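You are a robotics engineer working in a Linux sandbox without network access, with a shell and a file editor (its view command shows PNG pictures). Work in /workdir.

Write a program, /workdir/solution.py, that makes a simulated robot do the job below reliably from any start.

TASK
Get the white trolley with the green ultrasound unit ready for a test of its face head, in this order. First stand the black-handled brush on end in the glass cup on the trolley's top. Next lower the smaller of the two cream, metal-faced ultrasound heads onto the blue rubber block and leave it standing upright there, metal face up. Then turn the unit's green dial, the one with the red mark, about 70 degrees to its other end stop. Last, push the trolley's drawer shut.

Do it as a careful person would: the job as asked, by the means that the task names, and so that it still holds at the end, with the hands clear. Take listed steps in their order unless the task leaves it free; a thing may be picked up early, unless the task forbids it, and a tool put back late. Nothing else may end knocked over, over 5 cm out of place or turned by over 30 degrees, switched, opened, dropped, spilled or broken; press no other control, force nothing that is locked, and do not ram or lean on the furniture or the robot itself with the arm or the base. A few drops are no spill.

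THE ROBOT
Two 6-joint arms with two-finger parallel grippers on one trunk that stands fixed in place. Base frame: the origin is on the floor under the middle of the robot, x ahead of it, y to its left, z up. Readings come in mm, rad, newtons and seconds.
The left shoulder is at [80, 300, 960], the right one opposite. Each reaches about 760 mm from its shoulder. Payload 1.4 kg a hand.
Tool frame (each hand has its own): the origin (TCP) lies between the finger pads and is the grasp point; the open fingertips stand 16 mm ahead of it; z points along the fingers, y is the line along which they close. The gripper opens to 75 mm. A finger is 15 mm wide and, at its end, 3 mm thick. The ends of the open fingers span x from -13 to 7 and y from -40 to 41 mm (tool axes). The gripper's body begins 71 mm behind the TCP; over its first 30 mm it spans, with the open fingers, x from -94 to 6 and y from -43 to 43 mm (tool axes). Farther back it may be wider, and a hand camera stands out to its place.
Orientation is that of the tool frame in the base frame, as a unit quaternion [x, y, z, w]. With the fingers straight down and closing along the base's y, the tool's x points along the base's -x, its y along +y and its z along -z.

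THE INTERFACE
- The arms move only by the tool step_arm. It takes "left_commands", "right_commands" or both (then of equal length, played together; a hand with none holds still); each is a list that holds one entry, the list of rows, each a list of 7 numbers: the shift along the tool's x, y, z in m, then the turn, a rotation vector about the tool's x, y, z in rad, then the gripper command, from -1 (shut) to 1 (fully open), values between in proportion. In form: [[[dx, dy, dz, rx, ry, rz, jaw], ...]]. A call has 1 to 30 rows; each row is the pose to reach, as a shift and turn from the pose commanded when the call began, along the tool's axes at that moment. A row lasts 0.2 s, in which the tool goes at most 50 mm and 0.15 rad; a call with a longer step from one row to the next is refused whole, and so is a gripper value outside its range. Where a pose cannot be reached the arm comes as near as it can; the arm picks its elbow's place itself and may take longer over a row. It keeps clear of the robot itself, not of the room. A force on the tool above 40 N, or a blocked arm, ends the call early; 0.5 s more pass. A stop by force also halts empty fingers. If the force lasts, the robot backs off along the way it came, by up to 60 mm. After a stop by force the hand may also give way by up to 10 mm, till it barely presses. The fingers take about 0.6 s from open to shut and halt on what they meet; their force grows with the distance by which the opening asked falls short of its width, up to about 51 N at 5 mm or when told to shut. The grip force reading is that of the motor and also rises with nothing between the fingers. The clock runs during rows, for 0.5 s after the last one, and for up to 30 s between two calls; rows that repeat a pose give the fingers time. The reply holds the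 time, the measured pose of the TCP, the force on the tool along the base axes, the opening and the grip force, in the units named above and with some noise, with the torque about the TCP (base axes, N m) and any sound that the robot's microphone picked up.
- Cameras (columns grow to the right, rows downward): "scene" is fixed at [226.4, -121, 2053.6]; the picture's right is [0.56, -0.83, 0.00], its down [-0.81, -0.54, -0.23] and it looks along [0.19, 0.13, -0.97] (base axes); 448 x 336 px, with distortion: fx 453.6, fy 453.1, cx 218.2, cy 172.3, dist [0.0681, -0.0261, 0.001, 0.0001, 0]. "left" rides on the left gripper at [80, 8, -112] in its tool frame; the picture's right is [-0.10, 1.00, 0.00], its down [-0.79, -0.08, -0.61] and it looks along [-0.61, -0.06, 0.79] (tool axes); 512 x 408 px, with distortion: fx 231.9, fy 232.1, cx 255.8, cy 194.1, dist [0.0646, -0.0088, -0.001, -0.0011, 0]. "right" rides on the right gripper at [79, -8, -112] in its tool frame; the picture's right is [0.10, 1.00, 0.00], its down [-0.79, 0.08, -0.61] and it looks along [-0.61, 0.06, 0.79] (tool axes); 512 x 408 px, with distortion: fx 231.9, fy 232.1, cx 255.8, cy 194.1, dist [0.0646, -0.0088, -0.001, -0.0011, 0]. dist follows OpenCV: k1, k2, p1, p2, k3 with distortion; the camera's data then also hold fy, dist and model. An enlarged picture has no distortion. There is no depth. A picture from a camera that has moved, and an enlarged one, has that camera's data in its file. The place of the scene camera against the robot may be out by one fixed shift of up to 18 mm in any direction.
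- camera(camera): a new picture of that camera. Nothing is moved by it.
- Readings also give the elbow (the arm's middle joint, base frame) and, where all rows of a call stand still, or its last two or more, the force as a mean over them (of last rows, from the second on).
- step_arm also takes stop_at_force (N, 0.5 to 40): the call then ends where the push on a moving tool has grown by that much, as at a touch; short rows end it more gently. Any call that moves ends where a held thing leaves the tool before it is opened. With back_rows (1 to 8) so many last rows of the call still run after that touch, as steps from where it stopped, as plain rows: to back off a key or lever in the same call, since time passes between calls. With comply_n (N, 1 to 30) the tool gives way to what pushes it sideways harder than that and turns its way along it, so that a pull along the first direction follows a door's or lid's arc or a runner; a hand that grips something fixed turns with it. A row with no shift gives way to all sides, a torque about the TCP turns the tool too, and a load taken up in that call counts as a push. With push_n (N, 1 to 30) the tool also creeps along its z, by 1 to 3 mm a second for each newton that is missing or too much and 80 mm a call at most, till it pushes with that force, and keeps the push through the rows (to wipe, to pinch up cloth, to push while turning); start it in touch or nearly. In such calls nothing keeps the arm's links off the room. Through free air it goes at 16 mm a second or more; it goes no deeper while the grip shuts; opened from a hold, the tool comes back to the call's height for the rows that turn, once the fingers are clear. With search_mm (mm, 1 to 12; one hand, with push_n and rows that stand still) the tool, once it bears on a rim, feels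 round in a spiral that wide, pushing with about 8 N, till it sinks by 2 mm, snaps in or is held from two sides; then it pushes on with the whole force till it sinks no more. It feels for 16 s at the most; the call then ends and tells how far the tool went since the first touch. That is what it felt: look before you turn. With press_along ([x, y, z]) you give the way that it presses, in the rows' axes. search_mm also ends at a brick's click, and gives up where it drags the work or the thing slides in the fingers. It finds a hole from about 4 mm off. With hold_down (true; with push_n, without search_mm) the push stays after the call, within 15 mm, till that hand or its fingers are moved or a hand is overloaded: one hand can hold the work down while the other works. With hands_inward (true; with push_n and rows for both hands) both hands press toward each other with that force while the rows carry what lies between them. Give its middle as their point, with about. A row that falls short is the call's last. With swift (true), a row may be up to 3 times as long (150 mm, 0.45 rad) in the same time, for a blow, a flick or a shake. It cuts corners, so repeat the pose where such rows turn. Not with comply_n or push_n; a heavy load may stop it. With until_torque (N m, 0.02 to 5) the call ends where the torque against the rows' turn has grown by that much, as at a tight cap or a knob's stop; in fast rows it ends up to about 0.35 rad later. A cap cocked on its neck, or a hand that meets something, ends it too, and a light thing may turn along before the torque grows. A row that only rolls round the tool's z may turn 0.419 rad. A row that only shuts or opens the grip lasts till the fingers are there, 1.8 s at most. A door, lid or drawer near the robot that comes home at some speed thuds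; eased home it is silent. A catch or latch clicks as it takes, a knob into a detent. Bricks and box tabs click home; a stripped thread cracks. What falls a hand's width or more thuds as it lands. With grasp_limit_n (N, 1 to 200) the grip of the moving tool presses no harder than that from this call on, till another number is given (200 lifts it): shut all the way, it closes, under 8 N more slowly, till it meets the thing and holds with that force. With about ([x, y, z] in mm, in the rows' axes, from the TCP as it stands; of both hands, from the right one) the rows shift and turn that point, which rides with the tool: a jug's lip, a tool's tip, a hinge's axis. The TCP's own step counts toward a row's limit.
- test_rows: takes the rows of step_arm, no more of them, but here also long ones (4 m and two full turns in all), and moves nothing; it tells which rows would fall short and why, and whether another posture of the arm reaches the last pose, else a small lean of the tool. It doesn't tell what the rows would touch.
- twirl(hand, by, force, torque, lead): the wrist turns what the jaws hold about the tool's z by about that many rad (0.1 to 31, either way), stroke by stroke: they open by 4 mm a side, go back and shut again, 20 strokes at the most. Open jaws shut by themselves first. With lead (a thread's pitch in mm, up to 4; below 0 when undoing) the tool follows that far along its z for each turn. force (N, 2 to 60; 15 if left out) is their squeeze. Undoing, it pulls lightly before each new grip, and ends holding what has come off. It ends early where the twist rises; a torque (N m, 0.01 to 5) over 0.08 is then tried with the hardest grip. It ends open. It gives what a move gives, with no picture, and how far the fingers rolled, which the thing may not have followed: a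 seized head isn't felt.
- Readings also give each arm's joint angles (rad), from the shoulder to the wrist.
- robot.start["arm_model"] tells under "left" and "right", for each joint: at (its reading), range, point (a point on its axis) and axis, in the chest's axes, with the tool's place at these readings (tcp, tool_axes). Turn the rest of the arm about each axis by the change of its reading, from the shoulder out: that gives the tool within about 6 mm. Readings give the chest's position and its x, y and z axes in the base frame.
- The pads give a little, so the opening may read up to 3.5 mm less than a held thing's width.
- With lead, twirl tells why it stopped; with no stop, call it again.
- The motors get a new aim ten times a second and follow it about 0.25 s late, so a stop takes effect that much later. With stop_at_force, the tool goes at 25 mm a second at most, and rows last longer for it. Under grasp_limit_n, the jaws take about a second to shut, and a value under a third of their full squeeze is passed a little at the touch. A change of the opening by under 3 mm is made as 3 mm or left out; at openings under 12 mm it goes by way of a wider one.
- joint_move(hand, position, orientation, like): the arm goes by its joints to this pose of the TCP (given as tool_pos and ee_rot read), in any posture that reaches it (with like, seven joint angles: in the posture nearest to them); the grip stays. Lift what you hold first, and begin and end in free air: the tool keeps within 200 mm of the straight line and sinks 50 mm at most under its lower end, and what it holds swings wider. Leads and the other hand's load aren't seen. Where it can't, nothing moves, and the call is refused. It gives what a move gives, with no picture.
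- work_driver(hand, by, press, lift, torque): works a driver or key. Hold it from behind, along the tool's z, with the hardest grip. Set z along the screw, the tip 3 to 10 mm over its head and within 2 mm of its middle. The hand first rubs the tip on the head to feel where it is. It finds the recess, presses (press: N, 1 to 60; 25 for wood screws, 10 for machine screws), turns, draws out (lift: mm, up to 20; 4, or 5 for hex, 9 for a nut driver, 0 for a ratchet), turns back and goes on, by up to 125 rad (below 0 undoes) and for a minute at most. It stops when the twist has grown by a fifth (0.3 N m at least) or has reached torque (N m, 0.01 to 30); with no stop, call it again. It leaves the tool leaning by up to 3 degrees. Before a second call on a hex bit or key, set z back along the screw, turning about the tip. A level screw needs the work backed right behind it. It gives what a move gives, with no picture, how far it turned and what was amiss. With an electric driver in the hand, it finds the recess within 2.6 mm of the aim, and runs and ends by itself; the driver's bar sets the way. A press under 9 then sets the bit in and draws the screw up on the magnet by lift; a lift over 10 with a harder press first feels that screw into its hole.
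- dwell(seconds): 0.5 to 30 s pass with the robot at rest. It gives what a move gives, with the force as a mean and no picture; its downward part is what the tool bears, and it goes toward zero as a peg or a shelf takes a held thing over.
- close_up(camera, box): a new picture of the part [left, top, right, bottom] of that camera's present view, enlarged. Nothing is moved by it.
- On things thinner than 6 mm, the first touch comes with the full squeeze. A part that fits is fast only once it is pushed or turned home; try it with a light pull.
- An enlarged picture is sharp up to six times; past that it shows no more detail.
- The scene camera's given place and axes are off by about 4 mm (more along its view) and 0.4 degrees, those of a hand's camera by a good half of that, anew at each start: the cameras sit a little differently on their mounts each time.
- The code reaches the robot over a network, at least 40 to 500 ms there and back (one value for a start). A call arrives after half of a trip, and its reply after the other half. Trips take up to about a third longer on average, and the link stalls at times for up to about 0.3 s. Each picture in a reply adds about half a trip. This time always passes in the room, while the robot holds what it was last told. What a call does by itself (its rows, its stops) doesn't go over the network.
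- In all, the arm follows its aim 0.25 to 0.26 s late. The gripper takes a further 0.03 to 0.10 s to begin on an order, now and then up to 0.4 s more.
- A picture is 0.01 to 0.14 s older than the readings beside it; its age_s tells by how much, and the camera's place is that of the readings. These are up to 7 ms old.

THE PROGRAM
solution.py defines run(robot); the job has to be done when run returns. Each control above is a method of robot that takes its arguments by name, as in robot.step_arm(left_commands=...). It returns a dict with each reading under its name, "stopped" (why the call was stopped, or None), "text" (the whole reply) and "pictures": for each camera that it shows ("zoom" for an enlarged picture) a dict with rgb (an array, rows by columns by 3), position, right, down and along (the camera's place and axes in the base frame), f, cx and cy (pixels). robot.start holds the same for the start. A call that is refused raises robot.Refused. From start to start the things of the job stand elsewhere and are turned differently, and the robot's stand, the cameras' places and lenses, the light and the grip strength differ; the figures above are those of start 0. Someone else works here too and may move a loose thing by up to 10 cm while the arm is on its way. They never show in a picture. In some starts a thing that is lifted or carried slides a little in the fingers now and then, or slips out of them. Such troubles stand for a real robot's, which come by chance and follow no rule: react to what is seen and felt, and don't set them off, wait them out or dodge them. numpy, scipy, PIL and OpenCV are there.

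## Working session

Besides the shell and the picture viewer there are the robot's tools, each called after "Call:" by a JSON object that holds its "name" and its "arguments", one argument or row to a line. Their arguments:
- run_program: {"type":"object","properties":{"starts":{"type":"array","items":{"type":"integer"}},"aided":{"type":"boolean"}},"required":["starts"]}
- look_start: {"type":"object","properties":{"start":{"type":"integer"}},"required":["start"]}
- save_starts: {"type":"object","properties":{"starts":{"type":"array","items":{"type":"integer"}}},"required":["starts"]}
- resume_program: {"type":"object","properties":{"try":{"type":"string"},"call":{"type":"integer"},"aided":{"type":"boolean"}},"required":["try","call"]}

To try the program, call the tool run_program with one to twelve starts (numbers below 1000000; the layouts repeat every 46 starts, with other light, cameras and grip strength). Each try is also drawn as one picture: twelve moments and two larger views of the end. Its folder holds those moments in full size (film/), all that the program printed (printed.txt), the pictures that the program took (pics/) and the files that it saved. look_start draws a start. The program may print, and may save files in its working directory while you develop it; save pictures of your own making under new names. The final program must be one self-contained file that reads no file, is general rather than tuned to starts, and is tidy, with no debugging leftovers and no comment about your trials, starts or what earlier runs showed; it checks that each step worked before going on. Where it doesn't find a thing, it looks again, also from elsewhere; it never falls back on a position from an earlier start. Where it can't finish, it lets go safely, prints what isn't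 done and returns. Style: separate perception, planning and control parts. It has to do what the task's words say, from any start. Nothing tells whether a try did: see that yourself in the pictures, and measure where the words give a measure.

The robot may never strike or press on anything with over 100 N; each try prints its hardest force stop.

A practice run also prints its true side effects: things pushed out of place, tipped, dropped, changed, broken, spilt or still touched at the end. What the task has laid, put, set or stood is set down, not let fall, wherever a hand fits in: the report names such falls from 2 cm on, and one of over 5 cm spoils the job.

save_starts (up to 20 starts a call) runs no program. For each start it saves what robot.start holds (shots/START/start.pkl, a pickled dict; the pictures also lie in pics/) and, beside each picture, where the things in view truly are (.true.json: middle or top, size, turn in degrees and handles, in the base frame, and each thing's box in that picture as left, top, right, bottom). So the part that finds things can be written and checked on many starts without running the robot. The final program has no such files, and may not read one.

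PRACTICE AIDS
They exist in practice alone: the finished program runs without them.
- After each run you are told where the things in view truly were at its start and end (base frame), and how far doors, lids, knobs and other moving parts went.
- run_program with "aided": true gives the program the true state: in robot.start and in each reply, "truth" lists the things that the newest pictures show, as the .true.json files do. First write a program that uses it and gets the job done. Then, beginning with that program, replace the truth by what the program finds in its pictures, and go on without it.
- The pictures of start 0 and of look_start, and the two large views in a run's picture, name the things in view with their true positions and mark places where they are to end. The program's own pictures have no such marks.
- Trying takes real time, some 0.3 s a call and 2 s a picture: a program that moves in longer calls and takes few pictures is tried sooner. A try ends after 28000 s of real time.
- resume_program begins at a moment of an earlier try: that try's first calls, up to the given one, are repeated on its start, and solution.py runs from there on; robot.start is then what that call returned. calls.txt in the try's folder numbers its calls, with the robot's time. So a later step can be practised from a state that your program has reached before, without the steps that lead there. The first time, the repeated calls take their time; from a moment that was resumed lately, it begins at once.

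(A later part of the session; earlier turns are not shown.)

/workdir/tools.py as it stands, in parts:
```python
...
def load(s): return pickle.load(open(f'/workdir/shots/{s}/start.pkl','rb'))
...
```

Call:
{"name": "run_program", "arguments": {
  "starts": [24,15,18,2,44,14]
}}

```text
start 24: the program ran to its end; ended at 4 s after 18 calls; force stops 0; side effects: none; picture: runs/006_start24/film.png
truly, at the start (base frame, mm): mask brush middle [640.0, 275.0, 770.0], turned 6.0 degrees; stick cup middle [425.0, 459.0, 810.0], turned 180.0 degrees; face ultrasound head middle [460.0, 275.0, 834.0], turned -90.0 degrees; test block middle [420.0, 360.0, 783.0], turned -90.0 degrees; ultrasound unit head dial middle [820.0, 314.0, 853.0], turned to 0.0 degrees (shut 0.0, open 70.0); white trolley drawer middle [650.0, 264.0, 671.0], slid to 100.0 (shut 0.0, open 270.0); ultrasound unit power button middle [555.0, 323.0, 857.0], slid to -0.0 (shut 0.0, open 2.0); eye shield middle [479.0, 324.0, 654.0], turned -4.0 degrees; eye shield middle [481.0, 256.0, 654.0], turned 4.0 degrees; lip wands box middle [415.0, 560.0, 796.0], turned 0.0 degrees; ultrasound unit start button middle [695.0, 323.0, 857.0], slid to -0.0 (shut 0.0, open 2.0); body ultrasound head middle [535.0, 510.0, 1106.0], turned -90.0 degrees; gel pad sachet middle [634.0, 259.0, 651.0], turned -1.0 degrees; gel pad sachet middle [635.0, 394.0, 651.0], turned -1.0 degrees; ultrasound unit middle [695.0, 455.0, 979.0], turned 0.0 degrees; skin prep bottle middle [405.0, 375.0, 481.0], turned -42.0 degrees
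truly, at the end (base frame, mm): mask brush middle [640.0, 275.0, 770.0], turned 6.0 degrees; stick cup middle [425.0, 459.0, 810.0], turned 180.0 degrees; face ultrasound head middle [460.0, 275.0, 834.0], turned -90.0 degrees; test block middle [420.0, 360.0, 783.0], turned -90.0 degrees; ultrasound unit head dial middle [820.0, 314.0, 853.0], turned to 0.0 degrees (shut 0.0, open 70.0); white trolley drawer middle [650.0, 264.0, 671.0], slid to 100.0 (shut 0.0, open 270.0); ultrasound unit power button middle [555.0, 323.0, 857.0], slid to -0.0 (shut 0.0, open 2.0); lip wands box middle [415.0, 560.0, 796.0], turned 0.0 degrees; eye shield middle [479.0, 324.0, 654.0], turned -4.0 degrees; eye shield middle [481.0, 256.0, 654.0], turned 4.0 degrees; body ultrasound head middle [535.0, 510.0, 1106.0], turned -90.0 degrees; ultrasound unit start button middle [695.0, 323.0, 857.0], slid to -0.0 (shut 0.0, open 2.0); ultrasound unit middle [695.0, 455.0, 979.0], turned 0.0 degrees; gel pad sachet middle [634.0, 259.0, 651.0], turned -1.0 degrees; gel pad sachet middle [635.0, 394.0, 651.0], turned -1.0 degrees
truly, parts that move: ultrasound unit head dial turns from 0 (shut) to 70 (open) degrees: 0 at the start, 0 to 0 on the way, 0 at the end; white trolley drawer slides from 0 (shut) to 270 (open) mm: 100 at the start, 100 to 100 on the way, 100 at the end; ultrasound unit power button slides from 0 (shut) to 2 (open) mm: -0 at the start, -0 to -0 on the way, -0 at the end; ultrasound unit start button slides from 0 (shut) to 2 (open) mm: -0 at the start, -0 to -0 on the way, -0 at the end
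time: 4.2
left_tool_pos: [303.5, 300.1, 921.5]
left_ee_rot: [0.003, 1.0, 0.003, -0.004]
left_wrist_force: [0.8, 0.1, -1.9]
left_mean force: [0.37, 0.11, -2.09]
left_torque: [-0.01, -0.06, -0.01]
left_grip_width: 0.0
left_finger_force: 44.0
left_joint angles: [0.003, 0.096, 0.0, 1.962, 1.093, 1.578, -0.003]
left_elbow: [104.8, 300.1, 1223.1]
right_tool_pos: [395.7, -303.1, 884.3]
right_ee_rot: [0.0, 1.0, -0.004, -0.002]
right_wrist_force: [-0.3, -0.1, 0.3]
right_mean force: [-0.11, -0.03, 0.0]
right_torque: [-0.02, 0.02, 0.01]
right_grip_width: 75.1
right_finger_force: 0.1
right_joint angles: [-0.005, 0.466, 0.0, 1.632, 1.047, 1.58, -0.003]
right_elbow: [199.0, -300.9, 1196.0]
left joints allow a turn about the tool's z of: [2.094, -2.094]
chest position: [-0.0, 0.0, 960.2]
chest axes: [[1.0, 0.0, 0.0], [0.0, 1.0, 0.0], [0.0, 0.0, 1.0]]
dict_keys([])

start 15: the program ran to its end; ended at 7 s after 18 calls; force stops 0; side effects: none; picture: runs/006_start15/film.png
truly, at the start (base frame, mm): mask brush middle [607.0, 326.0, 770.0], turned -2.0 degrees; stick cup middle [387.0, 527.0, 810.0], turned 88.0 degrees; face ultrasound head middle [384.0, 322.0, 834.0], turned 179.0 degrees; test block middle [370.0, 410.0, 783.0], turned -90.0 degrees; ultrasound unit head dial middle [770.0, 364.0, 853.0], turned to 0.0 degrees (shut 0.0, open 70.0); white trolley drawer middle [600.0, 314.0, 671.0], slid to 100.0 (shut 0.0, open 270.0); ultrasound unit power button middle [505.0, 373.0, 857.0], slid to -0.0 (shut 0.0, open 2.0); eye shield middle [431.0, 306.0, 654.0], turned 4.0 degrees; eye shield middle [429.0, 374.0, 654.0], turned -4.0 degrees; lip wands box middle [365.0, 610.0, 796.0], turned 0.0 degrees; ultrasound unit start button middle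 [645.0, 373.0, 857.0], slid to -0.0 (shut 0.0, open 2.0); gel pad sachet middle [584.0, 309.0, 651.0], turned -1.0 degrees; gel pad sachet middle [585.0, 444.0, 651.0], turned -1.0 degrees; body ultrasound head middle [485.0, 560.0, 1106.0], turned -90.0 degrees; ultrasound unit middle [645.0, 505.0, 979.0], turned 0.0 degrees; skin prep bottle middle [355.0, 425.0, 481.0], turned -42.0 degrees
truly, at the end (base frame, mm): mask brush middle [607.0, 326.0, 770.0], turned -2.0 degrees; stick cup middle [387.0, 527.0, 810.0], turned 88.0 degrees; face ultrasound head middle [384.0, 322.0, 834.0], turned 179.0 degrees; test block middle [370.0, 410.0, 783.0], turned -90.0 degrees; ultrasound unit head dial middle [770.0, 364.0, 853.0], turned to 0.0 degrees (shut 0.0, open 70.0); white trolley drawer middle [600.0, 314.0, 671.0], slid to 100.0 (shut 0.0, open 270.0); ultrasound unit power button middle [505.0, 373.0, 857.0], slid to -0.0 (shut 0.0, open 2.0); eye shield middle [431.0, 306.0, 654.0], turned 4.0 degrees; eye shield middle [429.0, 374.0, 654.0], turned -4.0 degrees; lip wands box middle [365.0, 610.0, 796.0], turned 0.0 degrees; ultrasound unit start button middle [645.0, 373.0, 857.0], slid to -0.0 (shut 0.0, open 2.0); body ultrasound head middle [485.0, 560.0, 1106.0], turned -90.0 degrees; gel pad sachet middle [584.0, 309.0, 651.0], turned -1.0 degrees; ultrasound unit middle [645.0, 505.0, 979.0], turned 0.0 degrees; gel pad sachet middle [585.0, 444.0, 651.0], turned -1.0 degrees
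truly, parts that move: ultrasound unit head dial turns from 0 (shut) to 70 (open) degrees: 0 at the start, 0 to 0 on the way, 0 at the end; white trolley drawer slides from 0 (shut) to 270 (open) mm: 100 at the start, 100 to 100 on the way, 100 at the end; ultrasound unit power button slides from 0 (shut) to 2 (open) mm: -0 at the start, -0 to -0 on the way, -0 at the end; ultrasound unit start button slides from 0 (shut) to 2 (open) mm: -0 at the start, -0 to -0 on the way, -0 at the end
time: 6.7
left_tool_pos: [304.1, 300.0, 921.2]
left_ee_rot: [0.005, 1.0, 0.003, -0.006]
left_wrist_force: [0.8, -0.5, -1.7]
left_mean force: [0.98, -0.16, -1.63]
left_torque: [0.02, -0.03, -0.02]
left_grip_width: 0.0
left_finger_force: 41.7
left_joint angles: [0.005, 0.099, 0.0, 1.958, 1.096, 1.576, -0.005]
left_elbow: [106.0, 300.1, 1222.9]
right_tool_pos: [393.4, -301.4, 884.3]
right_ee_rot: [-0.001, 1.0, 0.001, -0.007]
right_wrist_force: [-0.4, 0.8, 0.0]
right_mean force: [0.11, -0.57, 0.22]
right_torque: [0.01, -0.02, 0.02]
right_grip_width: 75.0
right_finger_force: 0.1
right_joint angles: [-0.005, 0.468, 0.0, 1.632, 1.056, 1.569, -0.005]
right_elbow: [199.1, -301.0, 1196.0]
left joints allow a turn about the tool's z of: [2.094, -2.094]
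chest position: [0.1, -0.0, 960.0]
chest axes: [[1.0, 0.0, 0.0], [0.0, 1.0, 0.0], [0.0, 0.0, 1.0]]
dict_keys([])

start 18: the program ran to its end; ended at 4 s after 18 calls; force stops 0; side effects: none; picture: runs/006_start18/film.png
truly, at the start (base frame, mm): mask brush middle [580.0, -98.0, 770.0], turned 127.0 degrees; stick cup middle [548.0, 180.0, 810.0], turned -135.0 degrees; face ultrasound head middle [449.0, 11.0, 834.0], turned -135.0 degrees; test block middle [481.0, 99.0, 783.0], turned -135.0 degrees; ultrasound unit head dial middle [731.0, -217.0, 853.0], turned to 0.0 degrees (shut 0.0, open 70.0); white trolley drawer middle [576.0, -131.0, 671.0], slid to 100.0 (shut 0.0, open 270.0); lip wands box middle [619.0, 244.0, 796.0], turned -45.0 degrees; ultrasound unit power button middle [550.0, -23.0, 857.0], slid to -0.0 (shut 0.0, open 2.0); gel pad sachet middle [560.0, -124.0, 651.0], turned -46.0 degrees; gel pad sachet middle [627.0, -191.0, 651.0], turned -42.0 degrees; eye shield middle [497.0, 32.0, 654.0], turned -49.0 degrees; eye shield middle [450.0, -18.0, 654.0], turned -41.0 degrees; gel pad sachet middle [695.0, -259.0, 651.0], turned -42.0 degrees; body ultrasound head middle [668.0, 124.0, 1106.0], turned -135.0 degrees; ultrasound unit middle [742.0, -28.0, 979.0], turned -45.0 degrees; gel pad sachet middle [657.0, -29.0, 651.0], turned -46.0 degrees
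truly, at the end (base frame, mm): mask brush middle [580.0, -98.0, 770.0], turned 127.0 degrees; stick cup middle [548.0, 180.0, 810.0], turned -135.0 degrees; face ultrasound head middle [449.0, 11.0, 834.0], turned -135.0 degrees; test block middle [481.0, 99.0, 783.0], turned -135.0 degrees; ultrasound unit head dial middle [731.0, -217.0, 853.0], turned to 0.0 degrees (shut 0.0, open 70.0); white trolley drawer middle [576.0, -131.0, 671.0], slid to 100.0 (shut 0.0, open 270.0); lip wands box middle [619.0, 244.0, 796.0], turned -45.0 degrees; ultrasound unit power button middle [550.0, -23.0, 857.0], slid to -0.0 (shut 0.0, open 2.0); gel pad sachet middle [560.0, -124.0, 651.0], turned -46.0 degrees; gel pad sachet middle [627.0, -191.0, 651.0], turned -42.0 degrees; eye shield middle [450.0, -18.0, 654.0], turned -41.0 degrees; gel pad sachet middle [695.0, -259.0, 651.0], turned -42.0 degrees; body ultrasound head middle [668.0, 124.0, 1106.0], turned -135.0 degrees; eye shield middle [497.0, 32.0, 654.0], turned -49.0 degrees; ultrasound unit middle [742.0, -28.0, 979.0], turned -45.0 degrees; gel pad sachet middle [657.0, -29.0, 651.0], turned -46.0 degrees
truly, parts that move: ultrasound unit head dial turns from 0 (shut) to 70 (open) degrees: 0 at the start, 0 to 0 on the way, 0 at the end; white trolley drawer slides from 0 (shut) to 270 (open) mm: 100 at the start, 100 to 100 on the way, 100 at the end; ultrasound unit power button slides from 0 (shut) to 2 (open) mm: -0 at the start, -0 to -0 on the way, -0 at the end
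time: 4.0
left_tool_pos: [398.4, 296.3, 919.4]
left_ee_rot: [0.007, 1.0, -0.004, -0.002]
left_wrist_force: [0.3, 0.9, -1.7]
left_mean force: [0.21, 0.1, -2.17]
left_torque: [0.01, -0.04, 0.0]
left_grip_width: 0.0
left_finger_force: 37.4
left_joint angles: [0.009, 0.445, 0.0, 1.518, 1.18, 1.564, -0.005]
left_elbow: [194.0, 299.1, 1198.0]
right_tool_pos: [397.1, -302.8, 884.6]
right_ee_rot: [0.0, 1.0, -0.004, 0.001]
right_wrist_force: [0.0, -0.4, -0.4]
right_mean force: [-0.01, 0.22, 0.26]
right_torque: [0.01, -0.01, -0.01]
right_grip_width: 75.0
right_finger_force: 0.0
right_joint angles: [-0.005, 0.466, 0.0, 1.63, 1.044, 1.578, -0.003]
right_elbow: [199.0, -301.1, 1196.1]
left joints allow a turn about the tool's z of: [2.094, -2.094]
chest position: [-0.0, -0.1, 960.0]
chest axes: [[1.0, 0.0, 0.0], [0.0, 1.0, 0.0], [0.0, 0.0, 1.0]]
dict_keys([])

start 2: the program ran to its end; ended at 6 s after 18 calls; force stops 0; side effects: none; picture: runs/006_start2/film.png
truly, at the start (base frame, mm): mask brush middle [566.0, -178.0, 770.0], turned -51.0 degrees; stick cup middle [483.0, 163.0, 810.0], turned -136.0 degrees; face ultrasound head middle [378.0, 11.0, 834.0], turned -135.0 degrees; test block middle [410.0, 99.0, 783.0], turned -135.0 degrees; ultrasound unit head dial middle [660.0, -217.0, 853.0], turned to 0.0 degrees (shut 0.0, open 70.0); white trolley drawer middle [505.0, -131.0, 671.0], slid to 100.0 (shut 0.0, open 270.0); lip wands box middle [548.0, 244.0, 796.0], turned -45.0 degrees; ultrasound unit start button middle [578.0, -122.0, 857.0], slid to -0.0 (shut 0.0, open 2.0); ultrasound unit power button middle [479.0, -23.0, 857.0], slid to -0.0 (shut 0.0, open 2.0); gel pad sachet middle [556.0, -191.0, 651.0], turned -42.0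 degrees; gel pad sachet middle [489.0, -124.0, 651.0], turned -46.0 degrees; ultrasound unit cord middle [687.0, 255.0, 763.0]; gel pad sachet middle [624.0, -259.0, 651.0], turned -42.0 degrees; eye shield middle [426.0, 32.0, 654.0], turned -49.0 degrees; body ultrasound head middle [598.0, 124.0, 1106.0], turned -135.0 degrees; eye shield middle [379.0, -18.0, 654.0], turned -41.0 degrees
truly, at the end (base frame, mm): mask brush middle [566.0, -178.0, 770.0], turned -51.0 degrees; stick cup middle [483.0, 163.0, 810.0], turned -136.0 degrees; face ultrasound head middle [378.0, 11.0, 834.0], turned -135.0 degrees; test block middle [410.0, 99.0, 783.0], turned -135.0 degrees; ultrasound unit head dial middle [660.0, -217.0, 853.0], turned to 0.0 degrees (shut 0.0, open 70.0); white trolley drawer middle [505.0, -131.0, 671.0], slid to 100.0 (shut 0.0, open 270.0); lip wands box middle [548.0, 244.0, 796.0], turned -45.0 degrees; ultrasound unit start button middle [578.0, -122.0, 857.0], slid to -0.0 (shut 0.0, open 2.0); ultrasound unit power button middle [479.0, -23.0, 857.0], slid to -0.0 (shut 0.0, open 2.0); gel pad sachet middle [556.0, -191.0, 651.0], turned -42.0 degrees; gel pad sachet middle [489.0, -124.0, 651.0], turned -46.0 degrees; gel pad sachet middle [624.0, -259.0, 651.0], turned -42.0 degrees; ultrasound unit cord middle [687.0, 255.0, 763.0]; body ultrasound head middle [598.0, 124.0, 1106.0], turned -135.0 degrees; eye shield middle [379.0, -18.0, 654.0], turned -41.0 degrees; eye shield middle [426.0, 32.0, 654.0], turned -49.0 degrees
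truly, parts that move: ultrasound unit head dial turns from 0 (shut) to 70 (open) degrees: 0 at the start, 0 to 0 on the way, 0 at the end; white trolley drawer slides from 0 (shut) to 270 (open) mm: 100 at the start, 100 to 100 on the way, 100 at the end; ultrasound unit start button slides from 0 (shut) to 2 (open) mm: -0 at the start, -0 to -0 on the way, -0 at the end; ultrasound unit power button slides from 0 (shut) to 2 (open) mm: -0 at the start, -0 to -0 on the way, -0 at the end
time: 5.4
left_tool_pos: [396.9, 298.7, 919.1]
left_ee_rot: [0.006, 1.0, 0.003, -0.006]
left_wrist_force: [0.5, 0.3, -1.5]
left_mean force: [-0.04, -0.03, -2.4]
left_torque: [-0.02, -0.02, 0.01]
left_grip_width: 0.0
left_finger_force: 36.2
left_joint angles: [0.007, 0.45, 0.0, 1.517, 1.189, 1.578, -0.003]
left_elbow: [194.8, 299.1, 1198.0]
right_tool_pos: [397.3, -299.6, 884.3]
right_ee_rot: [-0.004, 1.0, -0.003, 0.001]
right_wrist_force: [-0.2, 0.3, -0.2]
right_mean force: [-0.09, 0.1, 0.18]
right_torque: [0.0, 0.02, -0.02]
right_grip_width: 75.1
right_finger_force: 0.0
right_joint angles: [0.005, 0.468, 0.0, 1.628, 1.044, 1.578, -0.003]
right_elbow: [199.2, -298.9, 1196.2]
left joints allow a turn about the tool's z of: [2.094, -2.094]
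chest position: [-0.0, -0.0, 959.9]
chest axes: [[1.0, 0.0, 0.0], [0.0, 1.0, 0.0], [0.0, 0.0, 1.0]]
dict_keys([])

start 44: the program ran to its end; ended at 3 s after 18 calls; force stops 0; side effects: none; picture: runs/006_start44/film.png
truly, at the start (base frame, mm): mask brush middle [629.0, -169.0, 770.0], turned -30.0 degrees; stick cup middle [513.0, 216.0, 810.0], turned -135.0 degrees; face ultrasound head middle [479.0, -14.0, 834.0], turned -25.0 degrees; test block middle [445.0, 134.0, 783.0], turned -135.0 degrees; ultrasound unit head dial middle [695.0, -181.0, 853.0], turned to 0.0 degrees (shut 0.0, open 70.0); white trolley drawer middle [540.0, -96.0, 671.0], slid to 100.0 (shut 0.0, open 270.0); lip wands box middle [583.0, 279.0, 796.0], turned -45.0 degrees; ultrasound unit start button middle [614.0, -86.0, 857.0], slid to -0.0 (shut 0.0, open 2.0); ultrasound unit power button middle [515.0, 13.0, 857.0], slid to -0.0 (shut 0.0, open 2.0); eye shield middle [461.0, 67.0, 654.0], turned -49.0 degrees; gel pad sachet middle [592.0, -156.0, 651.0], turned -42.0 degrees; gel pad sachet middle [525.0, -88.0, 651.0], turned -46.0 degrees; gel pad sachet middle [659.0, -223.0, 651.0], turned -42.0 degrees; eye shield middle [415.0, 18.0, 654.0], turned -41.0 degrees; body ultrasound head middle [633.0, 159.0, 1106.0], turned -135.0 degrees; ultrasound unit middle [707.0, 7.0, 979.0], turned -45.0 degrees
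truly, at the end (base frame, mm): mask brush middle [629.0, -169.0, 770.0], turned -30.0 degrees; stick cup middle [513.0, 216.0, 810.0], turned -135.0 degrees; face ultrasound head middle [479.0, -14.0, 834.0], turned -25.0 degrees; test block middle [445.0, 134.0, 783.0], turned -135.0 degrees; ultrasound unit head dial middle [695.0, -181.0, 853.0], turned to 0.0 degrees (shut 0.0, open 70.0); white trolley drawer middle [540.0, -96.0, 671.0], slid to 100.0 (shut 0.0, open 270.0); lip wands box middle [583.0, 279.0, 796.0], turned -45.0 degrees; ultrasound unit start button middle [614.0, -86.0, 857.0], slid to -0.0 (shut 0.0, open 2.0); ultrasound unit power button middle [515.0, 13.0, 857.0], slid to -0.0 (shut 0.0, open 2.0); gel pad sachet middle [592.0, -156.0, 651.0], turned -42.0 degrees; gel pad sachet middle [525.0, -88.0, 651.0], turned -46.0 degrees; body ultrasound head middle [633.0, 159.0, 1106.0], turned -135.0 degrees; gel pad sachet middle [659.0, -223.0, 651.0], turned -42.0 degrees; eye shield middle [461.0, 67.0, 654.0], turned -49.0 degrees; eye shield middle [415.0, 18.0, 654.0], turned -41.0 degrees; ultrasound unit middle [707.0, 7.0, 979.0], turned -45.0 degrees
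truly, parts that move: ultrasound unit head dial turns from 0 (shut) to 70 (open) degrees: 0 at the start, 0 to 0 on the way, 0 at the end; white trolley drawer slides from 0 (shut) to 270 (open) mm: 100 at the start, 100 to 100 on the way, 100 at the end; ultrasound unit start button slides from 0 (shut) to 2 (open) mm: -0 at the start, -0 to -0 on the way, -0 at the end; ultrasound unit power button slides from 0 (shut) to 2 (open) mm: -0 at the start, -0 to -0 on the way, -0 at the end
time: 3.3
left_tool_pos: [394.5, 300.2, 920.2]
left_ee_rot: [0.004, 1.0, 0.004, -0.006]
left_wrist_force: [0.4, 0.4, -2.1]
left_mean force: [0.13, 0.17, -2.31]
left_torque: [-0.04, -0.04, -0.02]
left_grip_width: 0.0
left_finger_force: 40.7
left_joint angles: [0.005, 0.438, 0.0, 1.527, 1.187, 1.581, -0.005]
left_elbow: [191.9, 299.2, 1199.0]
right_tool_pos: [398.0, -303.3, 884.4]
right_ee_rot: [0.002, 1.0, -0.004, 0.003]
right_wrist_force: [-0.2, -0.7, 0.0]
right_mean force: [0.11, -0.2, 0.05]
right_torque: [0.01, 0.03, 0.02]
right_grip_width: 75.0
right_finger_force: 0.0
right_joint angles: [-0.005, 0.466, 0.0, 1.628, 1.042, 1.578, -0.002]
right_elbow: [198.9, -301.1, 1196.2]
left joints allow a turn about the tool's z of: [2.094, -2.094]
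chest position: [-0.1, -0.0, 960.0]
chest axes: [[1.0, 0.0, 0.0], [0.0, 1.0, 0.0], [0.0, 0.0, 1.0]]
dict_keys([])

start 14: the program ran to its end; ended at 11 s after 18 calls; force stops 0; side effects: none; picture: runs/006_start14/film.png
truly, at the start (base frame, mm): mask brush middle [596.0, -138.0, 770.0], turned 134.0 degrees; stick cup middle [489.0, 236.0, 810.0], turned -41.0 degrees; face ultrasound head middle [378.0, 81.0, 834.0], turned -135.0 degrees; test block middle [410.0, 170.0, 783.0], turned -135.0 degrees; ultrasound unit head dial middle [660.0, -146.0, 853.0], turned to 0.0 degrees (shut 0.0, open 70.0); white trolley drawer middle [505.0, -61.0, 671.0], slid to 100.0 (shut 0.0, open 270.0); lip wands box middle [548.0, 315.0, 796.0], turned -45.0 degrees; ultrasound unit power button middle [479.0, 48.0, 857.0], slid to -0.0 (shut 0.0, open 2.0); eye shield middle [426.0, 103.0, 654.0], turned -49.0 degrees; ultrasound unit start button middle [578.0, -51.0, 857.0], slid to -0.0 (shut 0.0, open 2.0); body ultrasound head middle [598.0, 194.0, 1106.0], turned -135.0 degrees; gel pad sachet middle [556.0, -120.0, 651.0], turned -42.0 degrees; eye shield middle [379.0, 53.0, 654.0], turned -41.0 degrees; gel pad sachet middle [624.0, -188.0, 651.0], turned -42.0 degrees; gel pad sachet middle [489.0, -53.0, 651.0], turned -46.0 degrees; ultrasound unit middle [672.0, 42.0, 979.0], turned -45.0 degrees
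truly, at the end (base frame, mm): mask brush middle [596.0, -138.0, 770.0], turned 134.0 degrees; stick cup middle [489.0, 236.0, 810.0], turned -41.0 degrees; face ultrasound head middle [378.0, 81.0, 834.0], turned -135.0 degrees; test block middle [410.0, 170.0, 783.0], turned -135.0 degrees; ultrasound unit head dial middle [660.0, -146.0, 853.0], turned to 0.0 degrees (shut 0.0, open 70.0); white trolley drawer middle [505.0, -61.0, 671.0], slid to 100.0 (shut 0.0, open 270.0); lip wands box middle [548.0, 315.0, 796.0], turned -45.0 degrees; ultrasound unit power button middle [479.0, 48.0, 857.0], slid to -0.0 (shut 0.0, open 2.0); body ultrasound head middle [598.0, 194.0, 1106.0], turned -135.0 degrees; ultrasound unit start button middle [578.0, -51.0, 857.0], slid to -0.0 (shut 0.0, open 2.0); eye shield middle [426.0, 103.0, 654.0], turned -49.0 degrees; gel pad sachet middle [556.0, -120.0, 651.0], turned -42.0 degrees; gel pad sachet middle [624.0, -188.0, 651.0], turned -42.0 degrees; gel pad sachet middle [489.0, -53.0, 651.0], turned -46.0 degrees; eye shield middle [379.0, 53.0, 654.0], turned -41.0 degrees; ultrasound unit middle [672.0, 42.0, 979.0], turned -45.0 degrees
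truly, parts that move: ultrasound unit head dial turns from 0 (shut) to 70 (open) degrees: 0 at the start, 0 to 0 on the way, 0 at the end; white trolley drawer slides from 0 (shut) to 270 (open) mm: 100 at the start, 100 to 100 on the way, 100 at the end; ultrasound unit power button slides from 0 (shut) to 2 (open) mm: -0 at the start, -0 to -0 on the way, -0 at the end; ultrasound unit start button slides from 0 (shut) to 2 (open) mm: -0 at the start, -0 to -0 on the way, -0 at the end
time: 10.0
left_tool_pos: [397.8, 299.1, 920.2]
left_ee_rot: [0.006, 1.0, 0.003, -0.002]
left_wrist_force: [-1.1, 1.1, -2.0]
left_mean force: [-1.04, -0.02, -2.11]
left_torque: [-0.02, -0.02, -0.01]
left_grip_width: 0.0
left_finger_force: 42.0
left_joint angles: [0.007, 0.443, 0.0, 1.52, 1.182, 1.578, -0.005]
left_elbow: [193.0, 299.0, 1198.1]
right_tool_pos: [397.7, -303.5, 884.3]
right_ee_rot: [0.001, 1.0, -0.003, 0.002]
right_wrist_force: [0.9, -0.9, 0.5]
right_mean force: [0.13, -0.13, 0.1]
right_torque: [-0.02, 0.01, 0.01]
right_grip_width: 74.9
right_finger_force: 0.0
right_joint angles: [-0.005, 0.466, 0.0, 1.63, 1.042, 1.578, -0.005]
right_elbow: [199.0, -301.0, 1196.0]
left joints allow a turn about the tool's z of: [2.094, -2.094]
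chest position: [0.0, -0.1, 960.1]
chest axes: [[1.0, 0.0, 0.0], [0.0, 1.0, 0.0], [0.0, 0.0, 1.0]]
dict_keys([])
```

```bash
cd /workdir; cat >> tools.py <<'E'
def stitch(pics, k=3.5):
    p0=pics[0]; f=p0['f']; W,H=int(448*k),int(336*k)
    out=np.zeros((H,W,3),np.float32); wt=np.zeros((H,W),np.float32)
    F=np.median([p['f'] for p in pics])*k/3.75; cx,cy=W/2,H/2
    for p in pics:
        s=F/p['f']; A=np.array([[s,0,cx-s*p['cx']],[0,s,cy-s*p['cy']]])
        out+=cv2.warpAffine(p['rgb'].astype(np.float32),A,(W,H),flags=cv2.INTER_LINEAR)
        wt+=cv2.warpAffine(np.ones(p['rgb'].shape[:2],np.float32),A,(W,H),flags=cv2.INTER_LINEAR)
    q=dict(p0); q.update(rgb=(out/np.maximum(wt,1e-3)[...,None]).clip(0,255).astype(np.uint8),f=F,cx=cx,cy=cy)
    return q
E
python3 -c "
from tools import *
S={}
for s in (24,15,18,2,44,14):
    r=pickle.load(open(f'runs/006_start{s}/rec.pkl','rb'))
    S[s]=stitch([x['pictures']['zoom'] for x in r[1:17]]); Image.fromarray(S[s]['rgb']).save(f'tmp/st{s}.png')
pickle.dump(S,open('stitched.pkl','wb'))
"
```

```text
(no output)
```

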